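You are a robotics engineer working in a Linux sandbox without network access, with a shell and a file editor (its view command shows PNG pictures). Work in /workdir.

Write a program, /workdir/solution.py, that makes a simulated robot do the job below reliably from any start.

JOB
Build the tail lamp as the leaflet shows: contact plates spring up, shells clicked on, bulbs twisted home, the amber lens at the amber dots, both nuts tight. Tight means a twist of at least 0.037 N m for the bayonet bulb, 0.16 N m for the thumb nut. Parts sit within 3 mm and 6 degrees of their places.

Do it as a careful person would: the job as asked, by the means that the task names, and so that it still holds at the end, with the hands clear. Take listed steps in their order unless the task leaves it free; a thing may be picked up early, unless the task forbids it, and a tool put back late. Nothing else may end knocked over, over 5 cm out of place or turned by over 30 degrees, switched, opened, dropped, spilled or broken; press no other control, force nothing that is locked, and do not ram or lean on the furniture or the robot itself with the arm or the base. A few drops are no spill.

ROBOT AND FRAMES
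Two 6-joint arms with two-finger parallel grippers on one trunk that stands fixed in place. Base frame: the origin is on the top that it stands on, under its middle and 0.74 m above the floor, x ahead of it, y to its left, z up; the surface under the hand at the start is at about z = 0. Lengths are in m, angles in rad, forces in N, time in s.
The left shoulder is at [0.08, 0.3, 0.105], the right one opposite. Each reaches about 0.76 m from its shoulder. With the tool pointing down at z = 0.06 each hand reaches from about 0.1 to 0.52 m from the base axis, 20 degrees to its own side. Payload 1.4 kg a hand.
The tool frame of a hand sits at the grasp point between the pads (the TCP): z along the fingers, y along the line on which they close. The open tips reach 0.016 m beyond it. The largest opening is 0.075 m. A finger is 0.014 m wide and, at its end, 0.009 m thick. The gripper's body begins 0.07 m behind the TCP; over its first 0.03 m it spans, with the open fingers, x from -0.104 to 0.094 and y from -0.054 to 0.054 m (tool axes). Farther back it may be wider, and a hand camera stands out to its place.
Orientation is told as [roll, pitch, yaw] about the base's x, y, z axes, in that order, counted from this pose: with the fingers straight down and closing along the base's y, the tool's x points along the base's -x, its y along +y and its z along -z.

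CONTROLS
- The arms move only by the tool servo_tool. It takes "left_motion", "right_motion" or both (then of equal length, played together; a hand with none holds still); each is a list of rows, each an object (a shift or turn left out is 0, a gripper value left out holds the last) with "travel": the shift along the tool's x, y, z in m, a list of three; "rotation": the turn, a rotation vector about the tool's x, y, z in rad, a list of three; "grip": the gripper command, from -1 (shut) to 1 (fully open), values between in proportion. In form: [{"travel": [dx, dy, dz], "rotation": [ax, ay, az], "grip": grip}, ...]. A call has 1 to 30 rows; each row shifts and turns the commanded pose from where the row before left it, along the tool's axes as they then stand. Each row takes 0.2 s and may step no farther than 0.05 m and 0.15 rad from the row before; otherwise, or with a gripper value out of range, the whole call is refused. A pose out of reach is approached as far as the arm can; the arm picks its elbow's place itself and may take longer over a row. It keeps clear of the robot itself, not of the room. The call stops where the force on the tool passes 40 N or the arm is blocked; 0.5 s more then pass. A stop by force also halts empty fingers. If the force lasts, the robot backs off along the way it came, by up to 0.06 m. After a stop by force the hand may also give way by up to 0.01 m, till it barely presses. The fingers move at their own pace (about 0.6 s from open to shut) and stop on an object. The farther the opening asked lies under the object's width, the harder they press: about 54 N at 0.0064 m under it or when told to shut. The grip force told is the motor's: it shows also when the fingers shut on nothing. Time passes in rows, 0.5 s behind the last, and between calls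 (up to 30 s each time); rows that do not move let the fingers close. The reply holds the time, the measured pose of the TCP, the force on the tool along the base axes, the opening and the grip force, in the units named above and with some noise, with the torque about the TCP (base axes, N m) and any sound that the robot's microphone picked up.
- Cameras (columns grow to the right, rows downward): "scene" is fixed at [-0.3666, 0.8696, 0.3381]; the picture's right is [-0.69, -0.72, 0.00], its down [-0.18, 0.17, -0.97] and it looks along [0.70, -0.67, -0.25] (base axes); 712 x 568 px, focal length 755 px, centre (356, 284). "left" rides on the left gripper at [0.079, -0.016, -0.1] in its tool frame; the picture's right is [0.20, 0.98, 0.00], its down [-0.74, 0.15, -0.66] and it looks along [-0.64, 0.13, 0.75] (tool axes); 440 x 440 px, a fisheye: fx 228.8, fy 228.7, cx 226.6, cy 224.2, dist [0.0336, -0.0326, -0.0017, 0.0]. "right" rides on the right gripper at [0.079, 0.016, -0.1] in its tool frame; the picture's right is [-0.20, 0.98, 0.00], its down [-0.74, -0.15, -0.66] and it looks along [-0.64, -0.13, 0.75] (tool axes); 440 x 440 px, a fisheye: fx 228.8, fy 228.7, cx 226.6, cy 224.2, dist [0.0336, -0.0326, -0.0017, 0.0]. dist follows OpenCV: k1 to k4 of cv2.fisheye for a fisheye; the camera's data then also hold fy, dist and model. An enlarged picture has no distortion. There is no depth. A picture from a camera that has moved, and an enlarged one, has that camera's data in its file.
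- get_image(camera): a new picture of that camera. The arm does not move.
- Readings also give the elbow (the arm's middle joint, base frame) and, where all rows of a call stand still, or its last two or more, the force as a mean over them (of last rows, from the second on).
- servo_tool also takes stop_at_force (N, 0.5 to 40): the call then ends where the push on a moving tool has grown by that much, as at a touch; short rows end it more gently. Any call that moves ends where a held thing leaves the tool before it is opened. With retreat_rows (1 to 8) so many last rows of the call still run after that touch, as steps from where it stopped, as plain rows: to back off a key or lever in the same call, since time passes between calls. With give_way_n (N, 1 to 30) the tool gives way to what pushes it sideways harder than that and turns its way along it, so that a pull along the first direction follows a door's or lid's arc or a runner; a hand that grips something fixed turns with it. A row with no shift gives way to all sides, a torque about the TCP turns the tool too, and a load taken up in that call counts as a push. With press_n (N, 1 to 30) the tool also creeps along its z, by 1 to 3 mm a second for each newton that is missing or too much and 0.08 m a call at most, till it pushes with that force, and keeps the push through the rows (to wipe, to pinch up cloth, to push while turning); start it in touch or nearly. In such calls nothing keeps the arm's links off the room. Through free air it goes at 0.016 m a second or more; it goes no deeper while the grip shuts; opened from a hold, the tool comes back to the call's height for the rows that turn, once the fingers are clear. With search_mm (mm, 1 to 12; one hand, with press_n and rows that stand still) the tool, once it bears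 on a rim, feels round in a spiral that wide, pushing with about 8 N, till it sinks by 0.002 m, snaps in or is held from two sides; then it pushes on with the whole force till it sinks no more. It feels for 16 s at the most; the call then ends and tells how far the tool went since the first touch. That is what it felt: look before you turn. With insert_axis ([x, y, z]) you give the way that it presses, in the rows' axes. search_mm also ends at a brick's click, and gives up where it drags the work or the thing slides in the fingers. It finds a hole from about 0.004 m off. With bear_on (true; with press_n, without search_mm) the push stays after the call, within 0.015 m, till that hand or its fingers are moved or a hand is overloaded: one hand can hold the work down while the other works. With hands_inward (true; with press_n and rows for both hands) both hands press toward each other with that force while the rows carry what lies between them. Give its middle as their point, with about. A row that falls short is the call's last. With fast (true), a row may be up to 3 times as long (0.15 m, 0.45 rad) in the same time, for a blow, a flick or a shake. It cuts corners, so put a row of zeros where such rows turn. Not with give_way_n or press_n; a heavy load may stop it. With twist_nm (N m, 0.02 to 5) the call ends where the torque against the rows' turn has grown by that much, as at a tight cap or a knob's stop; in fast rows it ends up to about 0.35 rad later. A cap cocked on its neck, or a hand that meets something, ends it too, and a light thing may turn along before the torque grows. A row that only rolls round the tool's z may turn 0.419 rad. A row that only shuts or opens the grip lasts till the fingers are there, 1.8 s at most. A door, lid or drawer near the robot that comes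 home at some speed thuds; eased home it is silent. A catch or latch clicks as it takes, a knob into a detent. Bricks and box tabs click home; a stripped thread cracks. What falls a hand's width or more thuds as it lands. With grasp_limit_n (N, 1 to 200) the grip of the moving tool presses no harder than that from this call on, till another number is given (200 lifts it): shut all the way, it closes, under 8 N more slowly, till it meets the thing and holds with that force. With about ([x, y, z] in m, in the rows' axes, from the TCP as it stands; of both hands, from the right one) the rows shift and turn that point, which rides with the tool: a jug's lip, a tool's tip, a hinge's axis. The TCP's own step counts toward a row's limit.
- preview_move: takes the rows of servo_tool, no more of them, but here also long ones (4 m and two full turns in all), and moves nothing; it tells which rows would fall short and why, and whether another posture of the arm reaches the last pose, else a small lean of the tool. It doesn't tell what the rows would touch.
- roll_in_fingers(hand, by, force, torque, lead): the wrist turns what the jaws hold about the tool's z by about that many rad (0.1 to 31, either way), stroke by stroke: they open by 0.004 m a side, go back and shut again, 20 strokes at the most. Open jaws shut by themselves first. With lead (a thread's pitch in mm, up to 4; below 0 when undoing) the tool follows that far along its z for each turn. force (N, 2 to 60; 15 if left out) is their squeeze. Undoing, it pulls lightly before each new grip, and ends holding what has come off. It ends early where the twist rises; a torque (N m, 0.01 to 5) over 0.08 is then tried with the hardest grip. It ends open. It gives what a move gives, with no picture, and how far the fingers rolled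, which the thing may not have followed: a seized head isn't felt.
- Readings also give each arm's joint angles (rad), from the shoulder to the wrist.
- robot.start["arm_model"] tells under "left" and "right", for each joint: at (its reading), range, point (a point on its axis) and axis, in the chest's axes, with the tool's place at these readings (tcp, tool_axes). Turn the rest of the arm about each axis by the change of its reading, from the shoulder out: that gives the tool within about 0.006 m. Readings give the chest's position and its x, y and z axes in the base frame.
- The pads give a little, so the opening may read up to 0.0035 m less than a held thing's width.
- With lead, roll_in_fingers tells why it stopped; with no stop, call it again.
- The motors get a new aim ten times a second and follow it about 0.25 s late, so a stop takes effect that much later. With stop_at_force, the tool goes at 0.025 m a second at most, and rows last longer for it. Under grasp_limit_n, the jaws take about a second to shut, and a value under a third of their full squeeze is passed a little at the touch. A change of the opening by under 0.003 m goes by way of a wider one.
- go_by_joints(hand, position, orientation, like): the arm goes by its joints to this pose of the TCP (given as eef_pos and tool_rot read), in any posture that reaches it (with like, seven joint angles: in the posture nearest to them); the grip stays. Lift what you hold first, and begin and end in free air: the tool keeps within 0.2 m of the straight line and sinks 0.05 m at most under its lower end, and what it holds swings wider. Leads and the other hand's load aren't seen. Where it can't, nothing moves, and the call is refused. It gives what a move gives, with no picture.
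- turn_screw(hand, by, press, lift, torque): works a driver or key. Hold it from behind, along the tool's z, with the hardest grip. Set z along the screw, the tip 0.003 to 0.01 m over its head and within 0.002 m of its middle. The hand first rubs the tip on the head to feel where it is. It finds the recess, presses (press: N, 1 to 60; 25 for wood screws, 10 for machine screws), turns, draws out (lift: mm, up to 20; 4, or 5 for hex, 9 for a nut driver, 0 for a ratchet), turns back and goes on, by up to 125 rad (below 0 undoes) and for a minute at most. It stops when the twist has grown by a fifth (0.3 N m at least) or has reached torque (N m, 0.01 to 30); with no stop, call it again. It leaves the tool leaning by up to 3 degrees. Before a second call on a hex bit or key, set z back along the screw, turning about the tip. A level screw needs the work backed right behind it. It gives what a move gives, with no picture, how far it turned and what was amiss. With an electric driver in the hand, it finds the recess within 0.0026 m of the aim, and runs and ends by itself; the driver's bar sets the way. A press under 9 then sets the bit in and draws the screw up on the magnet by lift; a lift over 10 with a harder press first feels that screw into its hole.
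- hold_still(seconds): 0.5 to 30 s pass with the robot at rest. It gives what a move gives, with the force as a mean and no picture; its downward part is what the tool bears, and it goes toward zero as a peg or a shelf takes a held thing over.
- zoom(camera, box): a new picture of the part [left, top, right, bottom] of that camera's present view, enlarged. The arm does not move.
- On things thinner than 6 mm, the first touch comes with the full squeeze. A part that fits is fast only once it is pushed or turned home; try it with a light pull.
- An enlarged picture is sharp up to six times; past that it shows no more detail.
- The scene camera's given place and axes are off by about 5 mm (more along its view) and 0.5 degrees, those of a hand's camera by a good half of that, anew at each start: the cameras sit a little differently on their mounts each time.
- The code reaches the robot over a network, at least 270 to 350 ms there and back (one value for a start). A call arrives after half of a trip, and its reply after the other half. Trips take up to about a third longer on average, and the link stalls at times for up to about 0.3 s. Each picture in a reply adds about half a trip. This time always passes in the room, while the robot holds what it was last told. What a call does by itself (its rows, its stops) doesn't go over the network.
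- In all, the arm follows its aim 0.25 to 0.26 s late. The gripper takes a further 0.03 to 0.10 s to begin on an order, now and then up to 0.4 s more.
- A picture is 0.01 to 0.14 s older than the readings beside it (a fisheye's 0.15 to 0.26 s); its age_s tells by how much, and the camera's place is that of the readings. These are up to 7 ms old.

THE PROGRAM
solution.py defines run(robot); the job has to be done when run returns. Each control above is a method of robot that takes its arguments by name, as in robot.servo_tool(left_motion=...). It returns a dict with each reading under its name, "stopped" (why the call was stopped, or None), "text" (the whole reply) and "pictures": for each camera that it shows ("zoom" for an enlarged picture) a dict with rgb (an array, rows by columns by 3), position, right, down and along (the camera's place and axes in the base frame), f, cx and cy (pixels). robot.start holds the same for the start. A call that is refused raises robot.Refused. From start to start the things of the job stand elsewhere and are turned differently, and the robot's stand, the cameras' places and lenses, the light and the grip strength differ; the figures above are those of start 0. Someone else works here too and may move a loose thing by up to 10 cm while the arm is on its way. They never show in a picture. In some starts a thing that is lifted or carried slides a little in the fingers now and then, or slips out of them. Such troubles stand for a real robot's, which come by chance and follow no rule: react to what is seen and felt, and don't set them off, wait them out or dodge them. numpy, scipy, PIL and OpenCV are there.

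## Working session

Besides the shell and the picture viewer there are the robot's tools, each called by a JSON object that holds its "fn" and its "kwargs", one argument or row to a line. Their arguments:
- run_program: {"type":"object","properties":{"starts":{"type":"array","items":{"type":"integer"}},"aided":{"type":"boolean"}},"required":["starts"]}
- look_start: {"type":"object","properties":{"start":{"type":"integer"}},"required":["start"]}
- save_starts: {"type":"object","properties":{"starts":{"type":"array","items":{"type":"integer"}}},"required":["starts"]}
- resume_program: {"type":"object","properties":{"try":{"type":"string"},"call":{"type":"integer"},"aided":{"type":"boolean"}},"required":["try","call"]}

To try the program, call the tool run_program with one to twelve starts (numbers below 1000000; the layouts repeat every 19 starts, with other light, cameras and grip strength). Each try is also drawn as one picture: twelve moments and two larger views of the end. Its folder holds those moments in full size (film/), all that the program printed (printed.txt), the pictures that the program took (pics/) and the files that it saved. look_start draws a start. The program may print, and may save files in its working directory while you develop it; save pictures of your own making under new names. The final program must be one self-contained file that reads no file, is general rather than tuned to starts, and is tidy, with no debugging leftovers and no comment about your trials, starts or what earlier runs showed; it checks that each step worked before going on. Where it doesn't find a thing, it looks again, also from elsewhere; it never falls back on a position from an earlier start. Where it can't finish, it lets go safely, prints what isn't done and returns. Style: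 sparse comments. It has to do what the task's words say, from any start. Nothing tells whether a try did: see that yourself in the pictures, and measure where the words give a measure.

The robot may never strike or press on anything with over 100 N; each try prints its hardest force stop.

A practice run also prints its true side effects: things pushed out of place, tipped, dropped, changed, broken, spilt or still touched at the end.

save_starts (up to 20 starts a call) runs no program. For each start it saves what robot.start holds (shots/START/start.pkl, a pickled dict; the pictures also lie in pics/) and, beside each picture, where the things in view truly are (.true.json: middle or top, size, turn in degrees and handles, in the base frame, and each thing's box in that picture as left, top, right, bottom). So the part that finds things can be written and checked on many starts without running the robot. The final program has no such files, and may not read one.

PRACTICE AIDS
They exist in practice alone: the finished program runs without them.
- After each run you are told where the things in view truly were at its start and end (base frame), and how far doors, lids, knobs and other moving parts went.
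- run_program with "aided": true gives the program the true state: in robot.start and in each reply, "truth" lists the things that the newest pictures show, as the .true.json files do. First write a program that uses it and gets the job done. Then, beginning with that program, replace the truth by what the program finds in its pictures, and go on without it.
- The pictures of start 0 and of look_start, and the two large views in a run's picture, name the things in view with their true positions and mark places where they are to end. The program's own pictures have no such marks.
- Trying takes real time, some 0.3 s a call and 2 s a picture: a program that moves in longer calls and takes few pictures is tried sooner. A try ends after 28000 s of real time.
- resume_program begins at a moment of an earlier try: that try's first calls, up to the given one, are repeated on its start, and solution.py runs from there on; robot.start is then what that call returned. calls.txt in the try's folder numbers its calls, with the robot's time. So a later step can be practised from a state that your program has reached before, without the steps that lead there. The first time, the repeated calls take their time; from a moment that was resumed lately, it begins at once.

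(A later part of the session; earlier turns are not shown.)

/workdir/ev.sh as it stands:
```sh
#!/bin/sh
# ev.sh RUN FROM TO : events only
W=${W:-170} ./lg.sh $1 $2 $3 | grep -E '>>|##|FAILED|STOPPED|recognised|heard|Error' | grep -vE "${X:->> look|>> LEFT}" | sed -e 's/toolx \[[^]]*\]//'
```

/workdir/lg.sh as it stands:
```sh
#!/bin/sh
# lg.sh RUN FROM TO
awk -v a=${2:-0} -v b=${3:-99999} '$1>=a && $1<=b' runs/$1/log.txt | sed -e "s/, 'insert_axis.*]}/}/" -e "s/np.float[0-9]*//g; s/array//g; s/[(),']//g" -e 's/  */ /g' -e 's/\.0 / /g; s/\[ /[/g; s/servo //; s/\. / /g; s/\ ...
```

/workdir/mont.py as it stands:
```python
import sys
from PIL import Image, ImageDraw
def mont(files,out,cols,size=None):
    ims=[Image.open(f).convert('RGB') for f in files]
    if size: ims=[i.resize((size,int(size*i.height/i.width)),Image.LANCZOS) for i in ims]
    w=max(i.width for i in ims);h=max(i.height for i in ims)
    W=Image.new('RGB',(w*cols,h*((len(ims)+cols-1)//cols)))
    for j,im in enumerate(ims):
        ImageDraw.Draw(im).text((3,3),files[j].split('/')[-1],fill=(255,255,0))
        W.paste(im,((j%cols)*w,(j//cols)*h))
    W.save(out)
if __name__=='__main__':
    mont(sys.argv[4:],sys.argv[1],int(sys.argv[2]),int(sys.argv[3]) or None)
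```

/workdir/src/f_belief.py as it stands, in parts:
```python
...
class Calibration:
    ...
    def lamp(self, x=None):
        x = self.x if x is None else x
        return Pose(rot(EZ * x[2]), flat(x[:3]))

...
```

```bash
cd /workdir && cat src/e_kin.py src/f_belief.py src/h_plan.py
```

```text
# ---------------------------------------------------------------- kinematics

class Linkage:
    """Closed-form kinematics. Joints: swing, shoulder, elbow, wrist pitch, wrist side, roll."""

    def __init__(self, model, chest):
        used = [i for i, (low, high) in enumerate(model["range"]) if high > low]
        points, axes = np.array(model["point"])[used] + chest, np.array(model["axis"])[used]
        tool = Pose(np.array(model["tool_axes"]).T, np.array(model["tcp"]) + chest)
        wrist = points[5] + axes[5] * ((points[4] - points[5]) @ axes[5])
        self.base = flat(points[0])
        self.shoulder = np.array([norm(flat(points[1]) - self.base), points[1][2]])
        self.lengths = norm(np.diff([*points[1:4], wrist], axis=0))
        self.wrist = tool.inv(wrist)
        zero = self.joints(tool.R, tool.p) - np.array(model["at"])[used]
        self.limits = np.array(model["range"])[used] + zero[:, None]
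        self.limits[[0, 4, 5]] = np.outer(np.minimum(np.ptp(self.limits[[0, 4, 5]], axis=1) / 2, 2.5), [-1, 1])

    def joints(self, R, p):
        """Joint angles for tool poses (arrays of them too); not a number where out of reach."""
        w = p + R @ self.wrist - self.base
        swing = np.arctan2(w[..., 1], w[..., 0])
        out = unit(flat(w))
        across, z = np.cross(EZ, out), R[..., 2]
        side = np.arcsin(np.clip((z * across).sum(-1), -1, 1))
        pitch = np.pi - np.arctan2((z * out).sum(-1), -z[..., 2])
        roll = np.arctan2((R[..., 0] * across).sum(-1), (R[..., 1] * across).sum(-1))
        upper, fore, hand = self.lengths
        r = norm(flat(w)) - hand * np.sin(pitch) - self.shoulder[0]
        h = w[..., 2] - hand * np.cos(pitch) - self.shoulder[1]
        cosine = (r * r + h * h - upper ** 2 - fore ** 2) / (2 * upper * fore)
        elbow = np.arccos(np.where(np.abs(cosine) < 1, cosine, np.nan))
        shoulder = np.arctan2(r, h) - np.arctan2(fore * np.sin(elbow), upper + fore * np.cos(elbow))
        return np.stack([swing, shoulder, elbow, pitch - shoulder - elbow, side, roll], -1)

    def chain(self, q):
        """Tool axes and place, and a point on and the axis of each joint."""
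        q = np.asarray(q)[..., None]
        out = np.cos(q[..., 0, :]) * EX + np.sin(q[..., 0, :]) * EY
        across = np.cross(EZ, out)
        points = [self.base + 0 * out, self.base + out * self.shoulder[0] + EZ * self.shoulder[1]]
        for i, length in enumerate(self.lengths):
            pitch = q[..., 1:i + 2, :].sum(-2)
            link = out * np.sin(pitch) + EZ * np.cos(pitch)
            points.append(points[-1] + length * link)
        side, roll = q[..., 4, :], q[..., 5, :]
        x, z = np.cross(across, link), link * np.cos(side) + across * np.sin(side)
        y = np.cross(z, x)
        R = np.stack([x * np.cos(roll) + y * np.sin(roll), y * np.cos(roll) - x * np.sin(roll), z], -1)
        axes = np.stack([EZ + 0 * out, across, across, across, -x, z], -2)
        return R, points[-1] - R @ self.wrist, np.stack(points + points[-1:], -2), axes

    def pose(self, q):
        return Pose(*self.chain(q)[:2])

    def jacobian(self, q):
        _, p, points, axes = self.chain(q)
        return np.vstack([np.cross(axes, p - points).T, axes.T])

    def margin(self, q):
        """How far (rad) the joints are from their ends and the elbow from straight."""
        room = np.minimum(q - self.limits[:, 0], self.limits[:, 1] - q).min(-1)
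        return np.nan_to_num(np.minimum(room, (q[..., 2] - 0.3) / 2), nan=-9.0)


# ---------------------------------------------------------------- calibration

class Calibration:
    """A Kalman filter over the lamp's place and each arm's errors, fed by what the hand cameras see."""
    ARM = dict(offset=[2.2 * DEG] * 6, gain=[0.004] * 6, sag=[0.5 * DEG] * 3, base=[1.5 * MM, 1.5 * MM, 0.7 * MM],
               mount=[3.5 * MM] * 3 + [0.3 * DEG] * 3, play=np.array([0.1, 0.1, 0.1, 0.2, 0.2, 0.25]) * DEG,
               drift=[0.15 * DEG] * 6, flex=[0.3 * MM] * 3 + [0.05 * DEG] * 3)

    def __init__(self, links, mounts):
        self.links, self.mounts = links, mounts
        sigma, self.slots = [0.05, 0.05, 0.3], {}
        for hand, (name, values) in itertools.product(HANDS, self.ARM.items()):
            self.slots[hand, name] = np.arange(len(values)) + len(sigma)
            sigma += list(values)
        self.sigma = np.array(sigma)
        self.x, self.P = np.zeros(len(sigma)), np.diag(self.sigma ** 2)

    def joint_errors(self, hand, q, x):
        part = {name: x[self.slots[hand, name]] for name in self.ARM}
        _, tip, points, _ = self.links[hand].chain(q)
        out = norm(flat(np.concatenate([points[..., 1:4, :], tip[..., None, :]], -2) - points[..., :1, :]))
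        levers = (out[..., 3:] - out[..., :3]) / [0.3, 0.3, 0.15] - [1, 0.8, 0.3]
        errors = part["offset"] + part["play"] + part["drift"] + part["gain"] * (q - [0, 0.3, 1.6, 1.1, 0, 0])
        errors[..., 1:4] += part["sag"] * levers
        return errors

    def tool(self, hand, q, x=None):
        """The true pose of a tool whose joints read q."""
        x = self.x if x is None else x
        pose = self.links[hand].pose(q + self.joint_errors(hand, q, x))
        return pose.shifted(x[self.slots[hand, "base"]]).moved(x[self.slots[hand, "flex"]])

    def joints(self, hand, R, p):
        """The joint readings that put a tool at true poses."""
        flex = self.x[self.slots[hand, "flex"]]
        true = self.links[hand].joints(rot(-flex[3:]) @ R, p - self.x[self.slots[hand, "base"]] - flex[:3])
        return true - self.joint_errors(hand, true - self.joint_errors(hand, true, self.x), self.x)

    def mount(self, hand, x=None):
        return self.mounts[hand].moved((self.x if x is None else x)[self.slots[hand, "mount"]])

    def camera(self, hand, q, x=None):
        return self.tool(hand, q, x) @ self.mount(hand, x)

    def lamp(self, x=None):
        x = self.x if x is None else x
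        return Pose(rot(EZ * x[2]), flat(x[:3]))

    def forget(self, hand, travel):
        """Lets the errors that depend on posture and load fade as the joints travel."""
        for name, keep in (("play", np.exp(-travel / (2 * DEG))), ("drift", np.exp(-travel.max() / (40 * DEG))),
                           ("flex", np.exp(-travel.max() / (5 * DEG)))):
            i = self.slots[hand, name]
            keep = np.minimum(np.broadcast_to(keep, len(i)), 0.97)
            self.x[i] *= keep
            self.P[i] *= keep[:, None]
            self.P[:, i] *= keep
            self.P[i, i] += (1 - keep ** 2) * self.sigma[i] ** 2

    def slopes(self, hand, q, thing):
        """How a thing's pose, a function of the state, would seem to move in the hand's camera."""
        camera, pose = self.camera(hand, q), thing(self.x)
        H = np.zeros((6, len(self.x)))
        for i in np.concatenate([range(3)] + [self.slots[hand, name] for name in self.ARM]):
            x = self.x + 1e-6 * (np.arange(len(self.x)) == i)
            H[:, i] = (camera @ self.camera(hand, q, x).inv @ thing(x)).minus(pose) * 1e6
        return H

    def doubt(self, H):
        return H @ self.P @ H.T + np.linalg.inv(spread(0.15 * MM, 0.05 * DEG))

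    def absorb(self, H, change, info):
        """Takes in a fit that moved by change from its prior doubt(H) on the information info."""
        prior = np.linalg.inv(self.doubt(H))
        gain = self.P @ H.T @ prior
        self.x += gain @ change
        self.P -= gain @ (self.doubt(H) - np.linalg.inv(prior + info)) @ gain.T


# ---------------------------------------------------------------- planning

class Room:
    """Distances to all that stands on the table, from a map of heights."""
    CELL, LEVEL, CORNER, SHAPE = 3 * MM, 5 * MM, np.array([-0.15, -0.96]), (640, 320)

    def __init__(self, heights):
        layers, blocked, above = [], None, np.float32(1)
        for level in np.arange(0, 0.15, self.LEVEL):
            free = np.uint8(heights <= level + MM)
            if blocked is None or (free != blocked).any():
                blocked, distance = free, cv2.distanceTransform(free, cv2.DIST_L2, 5) * self.CELL
            above = np.minimum(distance, above + self.LEVEL)
            layers.append(above)
        self.field = np.array(layers) - self.CELL / 2
        self.near = cv2.dilate(heights, np.ones((29, 29)))

    @classmethod
    def cells(cls, points):
        return (points[..., :2] - cls.CORNER) / cls.CELL

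    @classmethod
    def index(cls, points):
        i = np.clip(np.nan_to_num(np.round(cls.cells(points))), 0, np.array(cls.SHAPE[::-1]) - 1).astype(int)
        return i[..., 1], i[..., 0]

    @classmethod
    def under(cls, corners):
        mask = np.zeros(cls.SHAPE, np.uint8)
        return cv2.fillConvexPoly(mask, cv2.convexHull(np.int32(np.round(cls.cells(corners) * 8))), 1, shift=3) > 0

    @classmethod
    def add(cls, heights, corners):
        np.maximum(heights, corners[:, 2].max(), out=heights, where=cls.under(corners))

    def gaps(self, points):
        level = np.clip(np.nan_to_num(points[..., 2]) / self.LEVEL, 0, len(self.field) - 1).astype(int)
        return self.field[(level, *self.index(points))]

    def wrist_gaps(self, link, q):
        """How far the wrist's motors are above what stands near them."""
        _, _, points, axes = link.chain(q)
        motors = np.stack([points[..., 3, :], points[..., 4, :], points[..., 4, :] + 0.06 * axes[..., 4, :]], -2)
        return (motors[..., 2] - 0.045 - self.near[self.index(motors)]).min(-1)


def strain(arm, room, tools, opening, lift):
    """The costs of tool poses that are reached from lift above: infinite where out of reach or in something's way."""
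    cost = np.full(tools.p.shape[:-1], np.inf)
    corners = hull(opening)
    tips = corners[:, 2] > 0
    floor = tools.R[..., 2, :] @ corners.T + tools.p[..., 2:] - 5 * MM * ~tips
    left = (floor.min(-1) > 0) & (tools.z[..., 2] < -0.4)
    low, high = (arm.joints(tools.R[left], tools.p[left] + EZ * up) for up in (0, lift))
    margin = np.minimum(arm.link.margin(low), arm.link.margin(high))
    reached = margin > 2 * DEG
    left[left], q, margin = reached, low[reached], margin[reached]
    points = corners @ tools.R[left].transpose(0, 2, 1) + tools.p[left][:, None]
    gap = np.minimum(room.gaps(points) - 2 * MM * ~tips, np.where(tips, 1, floor[left] + 3 * MM)).min(1)
    cost[left] = (3 * np.exp(-margin / (4 * DEG)) + 4 * np.exp(-gap / (4 * MM)) + 0.05 * q[:, 5] ** 2
                  + np.where((gap > 1 * MM) & (room.wrist_gaps(arm.link, q) > 0), 0, np.inf))
    return cost


def opened(grasp, slack=10 * MM):
    return min(grasp.width + slack, OPENING)


def best_pick(arm, room, thing, grasp):
    """The cheapest way to take a thing with one of a grasp's spins: cost, tool pose in its frame, and opening."""
    spins = turns(grasp.spins if thing.upright else min(grasp.spins, 2)) @ grasp.pose
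    tools = thing.pose @ spins
    doubts = sum(3 * np.exp(((tools.R * R).sum((1, 2)) - 3) / 0.15) for hand, R in thing.tried if hand == arm.hand)
    options = []
    for slack, extra in ((22 * MM, 0), (11 * MM, 0.7)):
        costs = strain(arm, room, tools, opened(grasp, slack), 0.02) + extra + doubts
        options.append((costs.min(), spins[np.argmin(costs)], opened(grasp, slack)))
    return min(options, key=lambda option: option[0])


def longest_stroke(arm, room, seat, grasp):
    """For turning a part clockwise on its seat: the cost, the part's pose to begin at and the angle."""
    goals = seat @ turns(48)[::-1]
    tools = goals @ grasp.pose
    costs = strain(arm, room, tools, opened(grasp, 0), 0.016)
    order = np.argsort(np.nan_to_num(arm.joints(tools.R, tools.p)[:, 5], nan=9))
    runs = []
    for start in order[costs[order] < 5]:
        fine = np.roll(costs < 5, -start)
        runs.append((np.argmin(fine), start))
    count, start = max(runs, default=(0, 0))
    stroke = min(count - 1, 26) * 2 * np.pi / 48
    return (costs[start] / 3 + (2 / stroke) ** 2 if stroke > 0.5 else np.inf), goals[start], stroke


def best_end(arm, room, kind, seat, grasp):
    """The cheapest way to hold a part on its seat: the cost and the part's pose."""
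    if kind.twist:
        return longest_stroke(arm, room, seat, grasp)[:2] if grasp is kind.grasps[0] else (np.inf, seat)
    if not any(grasp is other for other in kind.grasps):
        return np.inf, seat
    goals = seat @ turns(2 if kind is FRAME else 24)
    costs = strain(arm, room, goals @ grasp.pose, opened(grasp), kind.fitting.halts[0] - kind.fitting.rest - 4 * MM)
    return costs.min(), goals[np.argmin(costs)]


def ways_to_lie(thing):
    """Poses to let a thing go in, each with the number of the pose it comes to rest in and a cost."""
    ways = [(np.eye(3), 0, 0.0)]
    if not thing.upright:
        heading = unit(flat(thing.pose.R[:, 1 if abs(thing.pose.R[2, 1]) < 0.7 else 0]))
        ways.append((np.array([heading, np.cross(EZ, heading), EZ]) @ thing.pose.R, 1, 0.0))
        if thing.kind is CONTACT:
            ways += [(rot(axis * k * a * DEG), 0, (a / 45) ** 4) for axis in (EX, EY) for k in (-1, 1) for a in (20, 45, 54, 62)]
        elif thing.pose.z[2] < -0.7:
            ways.append((rot(EY * thing.kind.lying * DEG), 2, 0.0))
    Rs, ends, costs = zip(*ways)
    return stack([resting(thing.model, R) for R in Rs]), np.array(ends), np.array(costs)


# hold: the tool's pose in the part's frame; goal: the part's pose when it is let go, on its seat if final.
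Move = namedtuple("Move", "cost arm grasp hold opening goal final")


def plan(arms, room, thing, seat, spots):
    """The first move of the cheapest way to the seat; on the way the part may be put down at some of the spots."""
    kind = thing.kind
    options = [(arm, grasp) for arm in arms for grasp in kind.grasps + ([] if thing.upright else kind.side_grasps)]
    picks = [best_pick(arm, room, thing, grasp) for arm, grasp in options]
    ends = [best_end(arm, room, kind, seat, grasp) for arm, grasp in options]
    own = np.array([grasp.cost for _, grasp in options])
    to_take, to_end = np.array([pick[0] for pick in picks]) + own, np.array([end[0] for end in ends])

    def move(i, cost, goal, final):
        (arm, grasp), (_, hold, opening) = options[i], picks[i]
        return Move(to_take[i] + cost, arm, grasp, hold, opening, goal @ grasp.pose @ hold.inv, final)
    best = np.argmin(to_take + to_end)
    direct = move(best, *ends[best], True)
    if direct.cost < 5 or len(spots) == 0:
        return direct

    ways, lands, extra = ways_to_lie(thing)
    places = stack([Pose(p=spot) for spot in spots])[:, None] @ turns(18) @ ways[:, None, None]
    handling = np.array([strain(arm, room, places @ grasp.pose, opened(grasp), 0.02) for arm, grasp in options])
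    detour = 4 + 3 * (norm(spots - thing.middle) + norm(spots - seat.p) - norm(thing.middle - seat.p))
    to_go = to_end
    for _ in range(3):
        onward = (handling + (own + to_go)[:, None, None, None]).min(0)
        if kind.lying:
            level = np.abs(ways.z[:, 2]) > 0.9
            onward[level] = onward[level].min(-1, keepdims=True)
        total = (handling + onward[lands] + extra[:, None, None] + detour[:, None]).reshape(len(options), -1)
        to_go = np.minimum(to_end, total.min(1))
    best = np.argmin(to_take + total.min(1))
    goal = places[np.unravel_index(np.argmin(total[best]), places.p.shape[:-1])]
    return min(direct, move(best, total[best].min(), goal, False), key=lambda option: option.cost)
```

```bash
cd /workdir
for s in 3 12; do echo "--- $s"; X='>> look (amber|red|white)|>> LEFT|## examine|recognised|sits True|STUCK (amber|red|white)' ./ev.sh 026_start$s | sed -e 's/contact.plate/plate/; s/socket.shell/shell/'; done
```

```text
--- 3
0 ## survey
50 ## take amber lens [358.7 304.8 30.6] tilt 0 left cost 0.6 lean 20 final
70 >> entered amber_lens 66 l est [1 -1 15.2] tilt 1  true 0 1 16 -88 2
79 ## take red lens [372.7 515.3 30.6] tilt 0 left cost 0.2 lean 0 final
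108 >> entered red_lens 0 l est [-0.2 -3.6 15.4] tilt 2  true 0 -2 15 11 4
117 ## take white lens [418.2 410.4 30.6] tilt 0 left cost 0.3 lean 0 final
135 >> entered white_lens -66 l est [0.7 -1 18.2] tilt 0  true 1 0 18 -145 1
144 ## take bezel [391 -118 16.7] tilt 0 right cost 3 lean 20 final
154 >> look bezel 0 r est [-89.9 -2.1 90.2] tilt 1  true
157 >> look bezel 0 r est [4.4 -2.7 74.4] tilt 0  true 4 -3 72 -90 1
159 >> look bezel 0 r est [-0.4 -0.9 71 ] tilt 0  true 0 -1 69 -90 1
161 >> look bezel 0 r est [-0.6 -0.7 65.6] tilt 0  true -1 -1 62 -90 1
163 >> look bezel 0 r est [-0.4 -1.2 59.9] tilt 0  true -1 -2 57 -90 1
165 >> look bezel 0 r est [-0.1 0.7 54.8] tilt 0  true 0 0 53 -90 1
167 >> look bezel 0 r est [-0.9 -1.6 49 ] tilt 0  true -1 -2 46 -90 1
169 >> look bezel 0 r est [-1.5 -1.6 43.5] tilt 1  true -1 -2 43 -90 1
173 >> entered bezel 0 r est [-0.3 0.6 24 ] tilt 1  true -1 -1 22 -90 2
186 >> sweep y-125 shift0 flare-to-lens 162 [0.2 0.3 -0.4]
187 >> sweep y-125 shift0 flare-to-lens 144 [0.1 -0.1 -1.3]
188 >> sweep y-125 shift0 flare-to-lens 126 [0.9 0.6 -1.4]
189 >> sweep y-125 shift0 flare-to-lens 108 [0.7 0.1 -1.1]
191 >> sweep y-125 shift0 flare-to-lens 162 [0.7 -1 0.6]
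192 >> sweep y-125 shift0 flare-to-lens 144 [0.5 -1.6 0.4]
193 >> sweep y-125 shift0 flare-to-lens 126 [-0.2 -0.5 -1 ]
194 >> sweep y-125 shift0 flare-to-lens 108 [0.1 -0.3 -0.7]
195 >> sweep y-125 shift0 flare-to-lens 90 [0.3 -0.2 -1.2]
196 >> sweep y-125 shift0 flare-to-lens 72 [1.1 -0.5 -2.1]
197 >> sweep y-125 shift0 flare-to-lens 54 [5.1 -5.6 -1.4]
205 >> sweep y-125 shift6 flare-to-lens 162 [0.2 -0.1 -0.9]
206 >> sweep y-125 shift6 flare-to-lens 144 [0.6 -0.3 -0.4]
207 >> sweep y-125 shift6 flare-to-lens 126 [0.3 0.3 -0.6]
208 >> sweep y-125 shift6 flare-to-lens 108 [-2.1 -0.3 -1.3]
210 >> sweep y-125 shift6 flare-to-lens 162 [1.3 0.1 0.7]
211 >> sweep y-125 shift6 flare-to-lens 144 [0.3 -1.4 -0.1]
212 >> sweep y-125 shift6 flare-to-lens 126 [-0.2 -0.5 -1.5]
213 >> sweep y-125 shift6 flare-to-lens 108 [0.8 -2 -1 ]
214 >> sweep y-125 shift6 flare-to-lens 90 [2.5 -3.2 -1 ]
220 >> lens top d 0 tip [-1.5 0.7 75.9]
223 >> lens top d 10 tip [-1.3 -9.4 75.7]
226 >> lens top d 17 tip [-1.9 -16.6 74.3]
229 >> lens top d 23 tip [-2.4 -22.7 73.4]
232 >> lens top d 28 tip [-1.1 -27.7 73.1]
237 ## take thumb nut [254.4 -76.3 7.6] tilt 0 left cost 2 lean 0 final
251 >> look thumb_nut 125 l est [0.5 2.2 57.4] tilt 0  true 0 2 58 176 2
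254 >> look thumb_nut 125 l est [1.8 0.6 43 ] tilt 0  true 2 1 44 176 2
259 >> STUCK thumb_nut 125 l est [-2.4 0.5 28.8] tilt 4  true 0 0 34 167 0
263 >> look thumb_nut 125 l est [-7.7 5.1 46.6] tilt 0  true -3 -1 48 166 4
269 >> STUCK thumb_nut 125 l est [-1.2 2.5 34.6] tilt 1  true 0 0 41 165 1
273 >> look thumb_nut 125 l est [0.7 5.2 46.9] tilt 0  true 0 -1 50 165 4
277 >> STUCK thumb_nut 125 l est [-0.3 1 28.9] tilt 3  true 1 0 35 164 2
278 FAILED in run the thumb nut does not go into its place
278 ## recover
279 FAILED in put_down the left hand did not get where it was sent
280 FAILED in recover the left hand did not get where it was sent
281 FAILED in examine the left hand did not get where it was sent
282 FAILED in examine the left hand did not get where it was sent
283 FAILED in examine the left hand did not get where it was sent
284 FAILED in examine the left hand did not get where it was sent
285 FAILED in examine the left hand did not get where it was sent
286 FAILED in examine the left hand did not get where it was sent
287 FAILED in examine the left hand did not get where it was sent
288 FAILED in examine the left hand did not get where it was sent
289 FAILED in examine the left hand did not get where it was sent
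290 FAILED in examine the left hand did not get where it was sent
291 FAILED in examine the left hand did not get where it was sent
292 FAILED in examine the left hand did not get where it was sent
292 STOPPED budget thumb nut
--- 12
0 ## survey
50 ## take amber lens [481.1 -77.2 30.6] tilt 0 right cost 1.9 lean 37 final
70 >> entered amber_lens 66 r est [3.2 2 14.8] tilt 1  true 0 0 16 75 0
80 ## take red lens [500.2 236.4 30.6] tilt 0 left cost 2.2 lean 43 final
100 >> entered red_lens 0 l est [0.7 -2.7 14.3] tilt 1  true 0 0 16 19 0
109 ## take white lens [462.2 15.6 30.6] tilt 0 right cost 1.1 lean 20 final
148 FAILED in run the white lens does not go into its place
148 ## recover
158 ## take white lens [231.3 -214.9 30.6] tilt 0 right cost 0.2 lean 0 final
198 FAILED in run the white lens does not go into its place
198 ## recover
208 ## take white lens [227.8 -230.4 30.6] tilt 0 right cost 0.2 lean 0 final
227 >> entered white_lens -66 r est [-0.6 -0.3 18.1] tilt 0  true 0 -1 17 -53 2
235 ## take bezel [478.3 -553 18 ] tilt 0 right cost 1.9 lean 20 final
246 >> look bezel 0 r est [-90.6 -3.5 95.9] tilt 0  true
249 >> look bezel 0 r est [0.1 -0.3 77.3] tilt 0  true 0 0 77 90 0
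251 >> look bezel 0 r est [-2.1 -0.7 72.3] tilt 0  true -2 0 72 90 0
253 >> look bezel 0 r est [-1.2 -0.2 65.5] tilt 0  true -1 0 66 90 0
255 >> look bezel 0 r est [-1.2 -0.6 60.7] tilt 0  true -1 0 61 90 0
257 >> look bezel 0 r est [-1.8 -0.6 54.9] tilt 0  true -2 0 55 90 0
259 >> look bezel 0 r est [0.3 -0.4 53.2] tilt 1  true 1 0 53 90 1
261 >> look bezel 0 r est [7.4 1.4 50.1] tilt 2  true 8 1 49 90 3
267 >> STUCK bezel 0 r est [1.7 1.4 47.2] tilt 0  true 3 1 49 90 5
270 >> look bezel 0 r est [1.8 -0.9 52.1] tilt 1  true 1 0 49 90 5
276 >> STUCK bezel 0 r est [-4.5 -1.5 34.9] tilt 2  true -3 -2 22 89 27
279 >> look bezel 0 r est [-7.5 -5.1 43.3] tilt 3  true -6 -4 35 89 26
285 >> STUCK bezel 0 r est [-1.1 -4.8 36.7] tilt 4  true -3 -2 33 90 26
286 FAILED in run the bezel does not go into its place
286 ## recover
292 ## take bezel [356.9 -214.1 46.8] tilt 0 right cost 1.2 lean 0 final
298 FAILED in take the fingers missed the bezel
298 ## recover
302 ## take bezel [356.2 -212.9 46.3] tilt 0 right cost 1.3 lean 0 final
308 FAILED in take the fingers missed the bezel
308 ## recover
316 ## take bezel [352.8 -211.2 52.2] tilt 0 right cost 3.6 lean 30 final
322 FAILED in take the fingers missed the bezel
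322 ## recover
328 STOPPED budget bezel
```

```bash
cd /workdir && W=200 ./lg.sh 026_start12 254 276 | grep -v 'fit Lamp'; W=150 ./lg.sh 026_start3 218 233 | grep press; ls runs/026_start12/pics | sed -n '1,400p' | grep -E '^(25[5-9]|26[0-9]|27[0-9])' | grep png; sed -n '/^class Bezel/,/^BEZEL/p' src/c_models.py
```

```text
254 r 4 t665 [356.9 -215.8 72.5] F [0 0 1] w57 
255 fit Bezel 0.88 213 [356 -213 60.7] d [-0 -0 0 0 0.1 0 ]
255 fit Bezel 0.88 213 [356 -213 60.7] d [-0 -0 0.1 0 0.1 0 ]
255 fit Bezel 0.89 215 [356 -213 60.7] d [-0 -0.3 0 -4.9 0.3 0 ]
255 fit Bezel 0.48 117 [355.7 -211.7 57.9] d [-0.3 1.7 -2.8 1.8 -0.1 0.5]
255 fit Bezel 0.40 98 [356 -212.9 56.3] d [-0.1 -0.5 -4.4 -4.7 0.2 -0.5]
255 fit Bezel 0.49 120 [354.9 -216.1 51.4] d [-1.1 -2.4 -9.2 1.6 0.1 0.9]
255 fit Bezel 0.29 67 [355.4 -213.7 56.3] d [-0.7 -1.8 -4.6 -0.5 0.4 -0.9]
255 fit Bezel 0.38 94 [355.8 -215 55.2] d [-0.2 -0.8 -5.6 3.9 0.5 1.8]
255 >> look bezel 0 r est [-1.2 -0.6 60.7] tilt 0 toolx [-0 -0.9] true -1 0 61 90 0
256 r 4 t668 [356.3 -215.8 66.2] F [-4 -1 -1] w57 
257 fit Bezel 0.81 196 [355.4 -212.9 54.9] d [-0 0 0 -0 -0.1 0 ]
257 fit Bezel 0.81 195 [355.4 -212.9 54.9] d [-0 0.1 0 -0 -0.1 0 ]
257 fit Bezel 0.81 195 [355.4 -212.9 54.9] d [-0 -0.2 -0 -5 0.1 0 ]
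257 fit Bezel 0.47 116 [355.3 -211.1 52.6] d [-0.2 2.2 -2.3 3 -0.1 0.3]
257 fit Bezel 0.45 113 [355.6 -208.1 53.5] d [0.1 4.3 -1.4 -3.6 0.3 -1 ]
257 fit Bezel 0.48 117 [355 -212.5 50.8] d [-0.5 1.1 -4.1 2 0.1 1.3]
257 fit Bezel 0.37 91 [354.9 -213.8 49.2] d [-0.6 -2 -5.9 -2.2 0.3 -0.4]
257 fit Bezel 0.44 108 [355.2 -213.3 49.1] d [-0.2 0.8 -5.9 3.8 0.3 1.9]
257 >> look bezel 0 r est [-1.8 -0.6 54.9] tilt 0 toolx [-0 -0.9] true -2 0 55 90 0
258 r 4 t672 [358.2 -215.7 64.5] F [0 0 6] w57 
259 fit Bezel 0.79 191 [357.6 -212.9 53.2] d [0 0 0 0 0 -0.]
259 fit Bezel 0.80 193 [357.6 -212.9 53.1] d [0 0 0 0 0 -0.]
259 fit Bezel 0.80 193 [357.6 -212.9 53.2] d [-0 -0.3 -0 -5 0.2 -0 ]
259 fit Bezel 0.54 133 [357.7 -208.7 51.3] d [0.1 4.5 -1.9 2.7 -0 0.3]
259 fit Bezel 0.41 101 [358.3 -210.5 53.9] d [0.6 1.8 0.7 -2.6 0.2 -0.8]
259 fit Bezel 0.49 121 [357.3 -211 49.6] d [-0.3 2.6 -3.6 1.1 0.3 1.5]
259 fit Bezel 0.32 78 [357.3 -214.5 47.6] d [-0.3 -2.7 -5.7 -2.3 0.1 -0 ]
259 fit Bezel 0.41 100 [358 -214.1 49.9] d [0.4 -0.1 -3.4 3.1 0.1 1.9]
259 >> look bezel 0 r est [0.3 -0.4 53.2] tilt 1 toolx [-0 -0.9] true 1 0 53 90 1
260 r 5 t676 [364.4 -214.9 61.5] F [-2 -1 16] w57 
261 fit Bezel 0.67 164 [364.8 -211.4 50.1] d [-0.1 0.2 -0.1 -0.2 0 -0 ]
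261 fit Bezel 0.69 168 [364.8 -211.2 50 ] d [-0.1 0.3 -0.1 -0.2 -0.1 -0 ]
261 fit Bezel 0.68 163 [364.8 -212 50.3] d [-0.1 -0.8 0.1 -5.1 0.7 -0.2]
261 fit Bezel 0.49 119 [364.7 -210.8 48.8] d [-0.1 1.1 -1.4 2.6 -0 0.4]
261 fit Bezel 0.39 97 [365.5 -209.6 51.4] d [0.6 1.4 1.1 -2.7 0.1 -0.9]
261 fit Bezel 0.48 113 [364.6 -212.2 51.1] d [-0.2 0 0.9 1.6 -0.1 1.3]
261 fit Bezel 0.25 57 [364.1 -211.9 48.8] d [-0.8 -1.4 -1.6 -3.7 0.1 -0.4]
261 fit Bezel 0.46 116 [365.4 -210.3 45.3] d [0.6 2.4 -5 1.8 0.7 1.8]
261 >> look bezel 0 r est [7.4 1.4 50.1] tilt 2 toolx [-0 -0.9] true 8 1 49 90 3
262 r 7 t681 [361.3 -214.1 55.8] F [-2 -1 25] w57 
263 r 6 t683 [360.8 -213.5 55.2] F [-1 -4 26] w57 
264 r 6 t685 [359.3 -214.8 52.1] F [-2 0 28] w57 
264 settled [2.2 1.2 0.5 0.4 -0.4 0.2] lead [-22.1 29.9 -15 -0.5 1.9 -0.4]
265 r 12 t689 [357.9 -215.2 60 ] F [-2 0 6] w57 {press_n: 4} 
266 r 20 t706 [358.9 -214.6 59.3] F [2 1 10] w57 {press_n: 8 search_mm: 3} [the right tool went since the first touch: [0.0011 0.0008 -0.0005]]
267 >> STUCK bezel 0 r est [1.7 1.4 47.2] tilt 0 toolx [-0 -0.9] true 3 1 49 90 5
268 r 3 t708 [356 -215.2 61.1] F [-3 0 2] w57 
269 r 4 t710 [357.5 -215.5 60.1] F [4 1 8] w57 
270 fit Bezel 0.61 146 [359.1 -213 51.1] d [0.4 -0.7 2 -0.6 -0.9 0.1]
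270 fit Bezel 0.69 164 [359.2 -213.5 52.1] d [0.5 -1.2 3 -0.3 -0.7 -0.1]
270 fit Bezel 0.64 156 [358.9 -211.2 50.3] d [0.2 0.7 1.1 -3.7 -0 -0.4]
270 fit Bezel 0.53 128 [358.6 -211.6 49 ] d [-0.1 1 -0.1 2 -0.3 0.5]
270 fit Bezel 0.47 115 [358.9 -207.7 49.5] d [0.1 4 0.3 -2.8 0.4 -1.5]
270 fit Bezel 0.53 128 [358.3 -212.2 47 ] d [-0.4 0.7 -2.1 -0.5 0.6 1.8]
270 fit Bezel 0.37 83 [358.3 -211.4 46.3] d [-0.4 -0.2 -3.1 -1.1 -0.3 1 ]
270 fit Bezel 0.44 112 [358.5 -213 42.9] d [-0.1 0.4 -6.3 1.7 0.6 1.2]
270 >> look bezel 0 r est [1.8 -0.9 52.1] tilt 1 toolx [-0 -0.9] true 1 0 49 90 5
271 r 7 t714 [358.1 -215 54.1] F [0 -2 23] w57 
272 r 5 t716 [357.7 -214.4 52.8] F [0 -2 28] w57 
273 r 5 t718 [353.3 -214.7 44.2] F [2 -1 10] w52.1 
273 settled [-3.6 0.1 -4.4 0.2 1.3 0.1] lead [-22.1 29.4 -20.6 -0.9 1.2 -0.7]
274 r 12 t722 [353 -214.6 44.5] F [0 -1 8] w52.1 {press_n: 4} 
275 r 20 t739 [352.5 -216.1 44 ] F [1 0 10] w52.1 {press_n: 8 search_mm: 4} [the right tool went since the first touch: [-0.0004 -0.0006 -0.0002]]
276 >> STUCK bezel 0 r est [-4.5 -1.5 34.9] tilt 2 toolx [-0.1 -0.9] true -3 -2 22 89 27
220 l 17 t526 [260.4 84.5 91.9] F [2 -1 7] w0 {press_n: 2} 
223 l 17 t534 [260.6 74.2 91.7] F [4 -3 10] w0 {press_n: 2} 
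226 l 17 t541 [260.1 67 90.3] F [4 -4 10] w0 {press_n: 2} 
229 l 17 t548 [259.5 61 89.4] F [-1 1 3] w0 {press_n: 2} 
232 l 17 t556 [260.9 56 89.1] F [0 1 2] w0 {press_n: 2} 
256_zoom.png
258_right.png
259_zoom.png
262_right.png
263_zoom.png
267_right.png
271_right.png
272_zoom.png
273_right.png
275_right.png
277_right.png
279_right.png
class Bezel(Model):
    radius, height, middle = 100 * MM, 5 * MM, EZ * 2.5 * MM

    def edges(self, eye):
        parts = [rectangle(eye, (28.8, 137.9), 5, 0.2, (70, 16))]
        parts += [circle((0, y, 5), 23.6, 36) for y in SOCKETS] + [circle((0, y, 5), 4.15, 12) for y in STUDS]
        return join(parts)

    def solids(self):
        return [block((-29, y, 0), (29, y + 46, 5)) for y in range(-138, 138, 46)]


class Fingers(Model):
    """The gripper in its tool frame, at an opening."""
    radius, middle = 40 * MM, np.zeros(3)

    def __init__(self, opening):
        self.half = opening / MM / 2 + min(1.04, opening / MM)

    def edges(self, eye):
        parts = []
        for k in (-1, 1):
            def at(x, y, z):
                return x + 0.2, k * (y + self.half), z + 2.5
            parts += [line(at(6.16, 1.43, 14), at(6.73, 6.53, -15.2), 14, k * EY, DARKER),
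                      line(at(6.73, 6.53, -15.2), at(6.96, 11.9, -28.3), 14, k * EY, DARKER),
                      line(at(3.9, 0.8, 16), at(3.9, 1.8, 16), 6, EZ, DARKER),
                      line(at(-4.9, -0.85, 15), at(-38.8, -0.06, -30), 22, -k * EY, DARKER)]
        return join(parts)

    def solids(self):
        levels = [(18.5, -4, 2.2), (-12.5, -27, 6.8), (-27, -39, 12.5), (-48, -64, 26), (-62, -92, 42)]
        parts = [block((-95, y, -100), (9, y + 40, -62)) for y in range(-80, 80, 40)]
        for k in (-1, 1):
            cuts = [np.array([(front, -0.7, z), (back, -0.7, z), (back, 1, z), (front, thick, z), (0, thick, z)])
                    for (z, back, thick), front in zip(levels, (5, 7, 7.2, 8, 8))]
            parts += [(np.vstack(pair) + EY * self.half) * [MM, k * MM, MM] for pair in zip(cuts, cuts[1:])]
        return parts


SHELL = Round([(18.5, 0), (19, 0.5), (19, 19.75), (17.2, 22.1), (10.5, 22.11), (10.5, 33.7)],
              [(19, 0.5), (19, 19.75), (17.2, 22.1), (10.5, 33.7), (8.05, 32.7)], bore=(9, 20), scale=0.987)
LENS = Round([(26, 0), (26, 6.9), (23.07, 6.91), (22.58, 34), (21.27, 40), (19.95, 45), (17.2, 50), (14.5, 54),
              (10.2, 57.5), (5.7, 60), (0, 61.2)], [(26, 0), (26, 6.9)], scale=1.005)
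BULB = Round([(6.3, 0), (7.5, 0.8), (7.5, 17.8), (7.2, 18.3)]
             + [(9.57 * np.cos(t), 27 + 9.57 * np.sin(t)) for t in np.radians([-20, 0, 20, 40, 60, 80, 90])],
             [(7.5, 0.8), (7.5, 17.8)])
NUT = Round([(7.7, 0), (7.7, 3.79), (10.6, 3.8), (11.6, 4.8), (11.6, 15.1)],
            [(3.43, 0), (7.7, 0), (11.6, 4.8), (11.6, 15.1), (3.43, 15.1)], bore=(3.43, 0), rough=0.35)
STUD = Round([(3, 28), (3, 36.5), (2.5, 37)], [(2.5, 37)])
PLATE, BEZEL, LAMP = Plate(), Bezel(), Lamp()
```

```bash
cd /workdir && ls runs/026_start12/pics | grep png | sed -n '95,125p' | tr '\n' ' '; python3 mont.py /tmp/m.png 3 440 runs/026_start12/pics/267_right.png runs/026_start12/pics/271_right.png runs/026_start12/pics/273_right.png runs/026_start12/pics/275_right.png runs/026_start12/pics/277_right.png runs/026_start12/pics/279_right.png
```

```text
267_right.png 271_right.png 272_zoom.png 273_right.png 275_right.png 277_right.png 279_right.png 283_right.png 287_right.png 290_right.png 292_right.png 294_right.png 296_right.png 298_right.png 300_right.png 302_right.png 309_right.png 312_right.png 319_right.png 322_right.png 329_right.png 334_right.png 336_right.png 338_right.png 340_right.png 346_right.png 349_right.png 351_right.png 357_right.png 359_right.png 361_right.png 
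```

View /tmp/m.png

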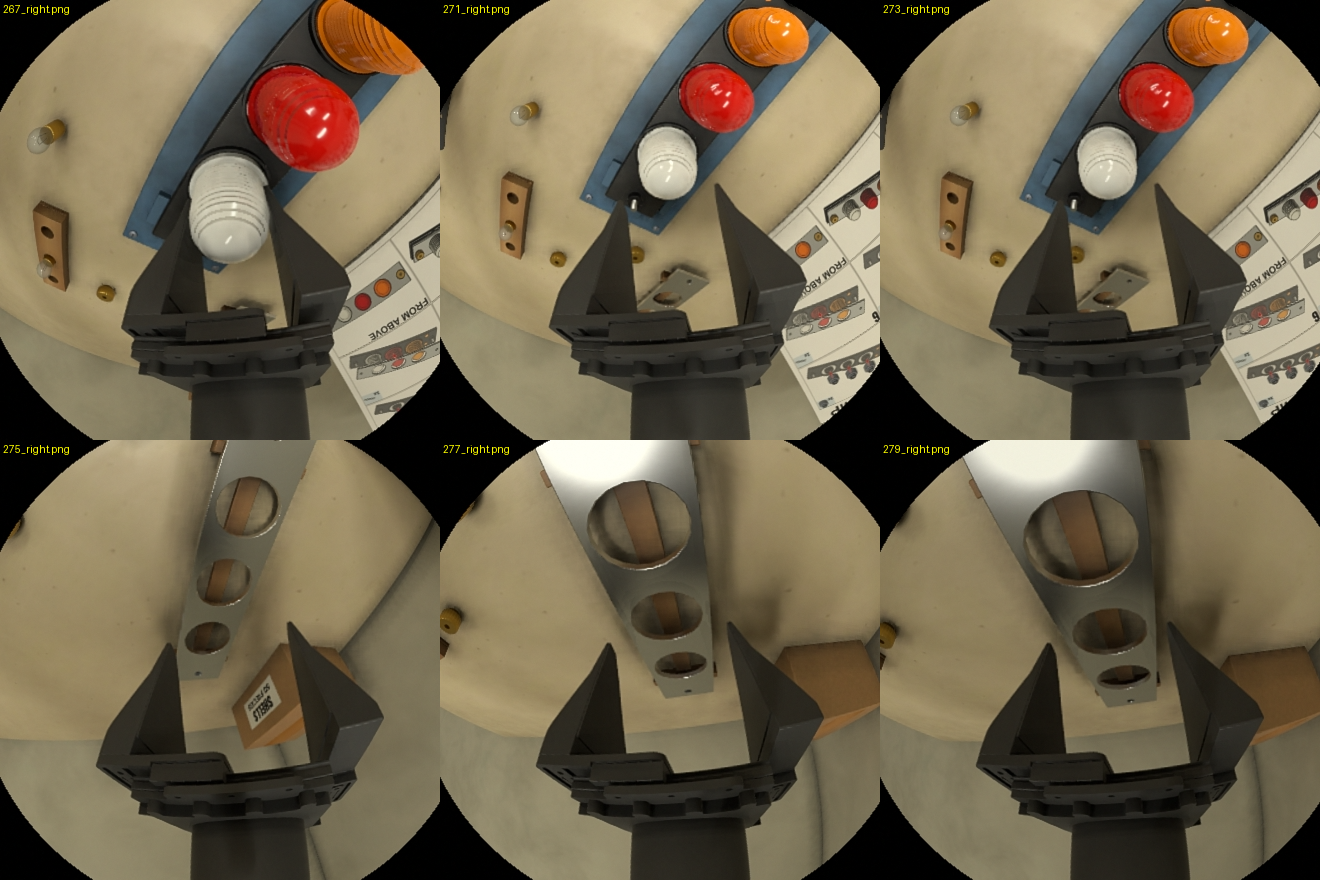

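```bash
cd /workdir/runs/026_start12/pics && python3 /workdir/mont.py /tmp/m.png 3 440 292_right.png 296_right.png 298_right.png 300_right.png 302_right.png 309_right.png
```

```text
(no output)
```

View /tmp/m.png

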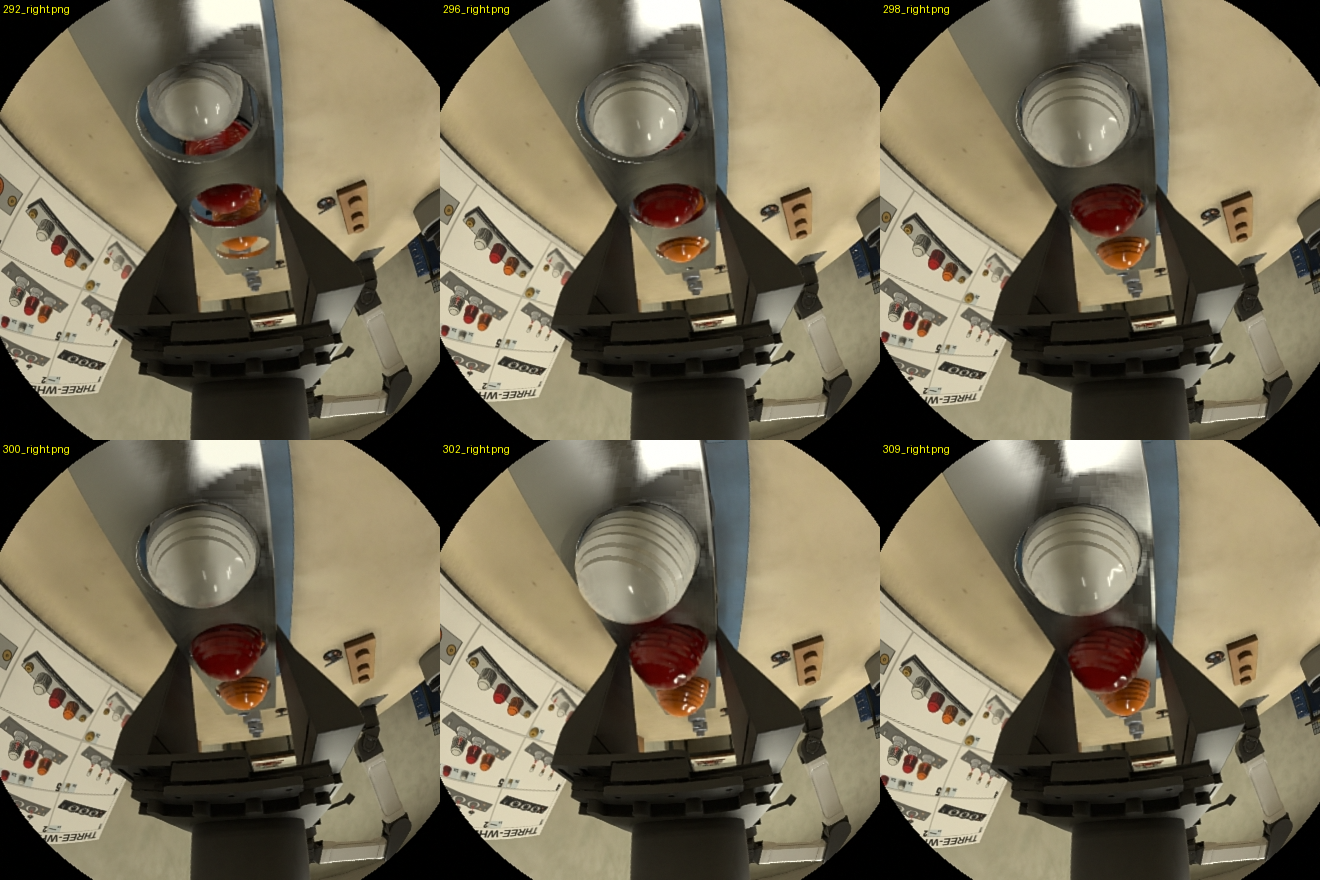

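```bash
cd /workdir
for s in 7 13 10; do echo "--- $s"; X='>> look|>> LEFT|sits True' ./ev.sh 026_start$s | sed -e 's/contact.plate/plate/; s/socket.shell/shell/' | awk '!(/STUCK/ && ++n>2)' | head -48; done
```

```text
--- 7
0 ## survey
46 ## examine amber lens [429.5 -137.8 30.6] 0.80
50 recognised amber lens 0.77 [453.4 -83.9 0.4] 0
50 ## take amber lens [453.4 -83.9 30.6] tilt 0 right cost 2 lean 43 final
68 >> entered amber_lens 66 r est [3.2 1.2 16 ] tilt 1  true 0 0 16 114 1
74 ## examine red lens [391.7 172 30.6] 0.89
78 recognised red lens 0.80 [392.9 177.6 -1.8] 0
78 ## take red lens [392.9 177.6 30.6] tilt 0 right cost 1.8 lean 37 final
98 >> entered red_lens 0 r est [0.3 1.1 17.3] tilt 0  true 0 0 18 -74 1
104 ## examine white lens [533.4 35.2 30.6] 0.78
108 recognised white lens 0.48 [543.9 33.5 -4.7] 0
111 recognised white lens 0.62 [538.1 43.8 -1.2] 0
111 ## take white lens [538.1 43.8 30.6] tilt 0 right cost 4.3 lean 37 final
114 FAILED in take the white lens is not where it was
114 ## recover
116 ## examine white lens [538.1 43.8 30.6] 1.00
120 recognised white lens 0.25 [625.3 -32.6 30.5] 96
124 ## survey
173 ## examine white lens [507 213.4 30.6] 0.57
177 recognised white lens 0.74 [510.8 218.4 -2.7] 1
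177 FAILED in advance the white lens cannot be reached
177 ## examine white lens [510.8 218.4 30.6] 1.00
180 recognised white lens 0.75 [510.6 221.7 -3.7] 1
180 FAILED in advance the white lens cannot be reached
180 ## examine white lens [510.6 221.7 30.6] 1.00
183 recognised white lens 0.74 [510.1 220.8 -4.4] 1
183 STOPPED budget white lens
--- 13
0 ## survey
46 ## examine amber lens [443.1 -100.3 30.6] 0.75
50 recognised amber lens 0.78 [449.4 -96.8 3.8] 0
50 ## take amber lens [449.4 -96.8 30.6] tilt 0 right cost 0.3 lean 0 final
71 >> STUCK amber_lens 66 r est [-1 2.2 13.5] tilt 1  true -1 -1 16 -90 0
80 >> STUCK amber_lens 66 r est [-0.2 -2.5 17.5] tilt 3  true -4 -3 22 -90 2
91 FAILED in run the amber lens does not go into its place
91 ## recover
98 ## examine amber lens [228.7 -388.7 33.3] 1.00
101 recognised amber lens 0.72 [228.7 -393.1 1.3] 0
101 ## take amber lens [228.7 -393.1 30.6] tilt 0 right cost 0.2 lean 0 final
142 FAILED in run the amber lens does not go into its place
142 ## recover
149 ## examine amber lens [227 -388.3 36.2] 1.00
152 recognised amber lens 0.70 [231.3 -393.9 1.5] 0
152 ## take amber lens [231.3 -393.9 30.6] tilt 0 right cost 0.2 lean 0 final
192 FAILED in run the amber lens does not go into its place
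192 ## recover
199 ## examine amber lens [223.7 -396.3 37.6] 1.00
202 recognised amber lens 0.74 [227.2 -394.1 2 ] 0
202 ## take amber lens [227.2 -394.1 30.6] tilt 0 right cost 0.2 lean 0 final
243 FAILED in run the amber lens does not go into its place
243 ## recover
250 ## examine amber lens [221.5 -395.1 38.4] 1.00
253 recognised amber lens 0.77 [227.8 -390.7 1.5] 0
253 STOPPED budget amber lens
--- 10
0 ## survey
46 ## examine plate [136.3 270.8 3 ] 0.73
48 FAILED in examine the left hand did not get where it was sent
48 ## examine plate [136.3 270.8 3 ] 0.73
49 FAILED in examine the left hand did not get where it was sent
49 ## examine plate [136.3 270.8 3 ] 0.73
50 FAILED in examine the left hand did not get where it was sent
50 ## examine plate [136.3 270.8 3 ] 0.73
51 FAILED in examine the left hand did not get where it was sent
51 ## examine plate [136.3 270.8 3 ] 0.73
52 FAILED in examine the left hand did not get where it was sent
52 ## examine plate [136.3 270.8 3 ] 0.73
53 FAILED in examine the left hand did not get where it was sent
53 ## examine plate [136.3 270.8 3 ] 0.73
54 FAILED in examine the left hand did not get where it was sent
54 ## examine plate [136.3 270.8 3 ] 0.73
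55 FAILED in examine the left hand did not get where it was sent
55 ## examine plate [136.3 270.8 3 ] 0.73
56 FAILED in examine the left hand did not get where it was sent
56 ## examine plate [136.3 270.8 3 ] 0.73
57 FAILED in examine the left hand did not get where it was sent
57 ## examine plate [136.3 270.8 3 ] 0.73
58 FAILED in examine the left hand did not get where it was sent
58 ## examine plate [136.3 270.8 3 ] 0.73
59 FAILED in examine the left hand did not get where it was sent
59 ## examine plate [136.3 270.8 3 ] 0.73
60 FAILED in examine the left hand did not get where it was sent
60 ## examine plate [136.3 270.8 3 ] 0.73
61 FAILED in examine the left hand did not get where it was sent
61 ## examine plate [136.3 270.8 3 ] 0.73
62 FAILED in examine the left hand did not get where it was sent
62 ## examine plate [136.3 270.8 3 ] 0.73
63 FAILED in examine the left hand did not get where it was sent
63 ## examine plate [136.3 270.8 3 ] 0.73
64 FAILED in examine the left hand did not get where it was sent
64 ## examine plate [136.3 270.8 3 ] 0.73
65 FAILED in examine the left hand did not get where it was sent
65 ## examine plate [136.3 270.8 3 ] 0.73
66 FAILED in examine the left hand did not get where it was sent
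66 STOPPED budget plate
```

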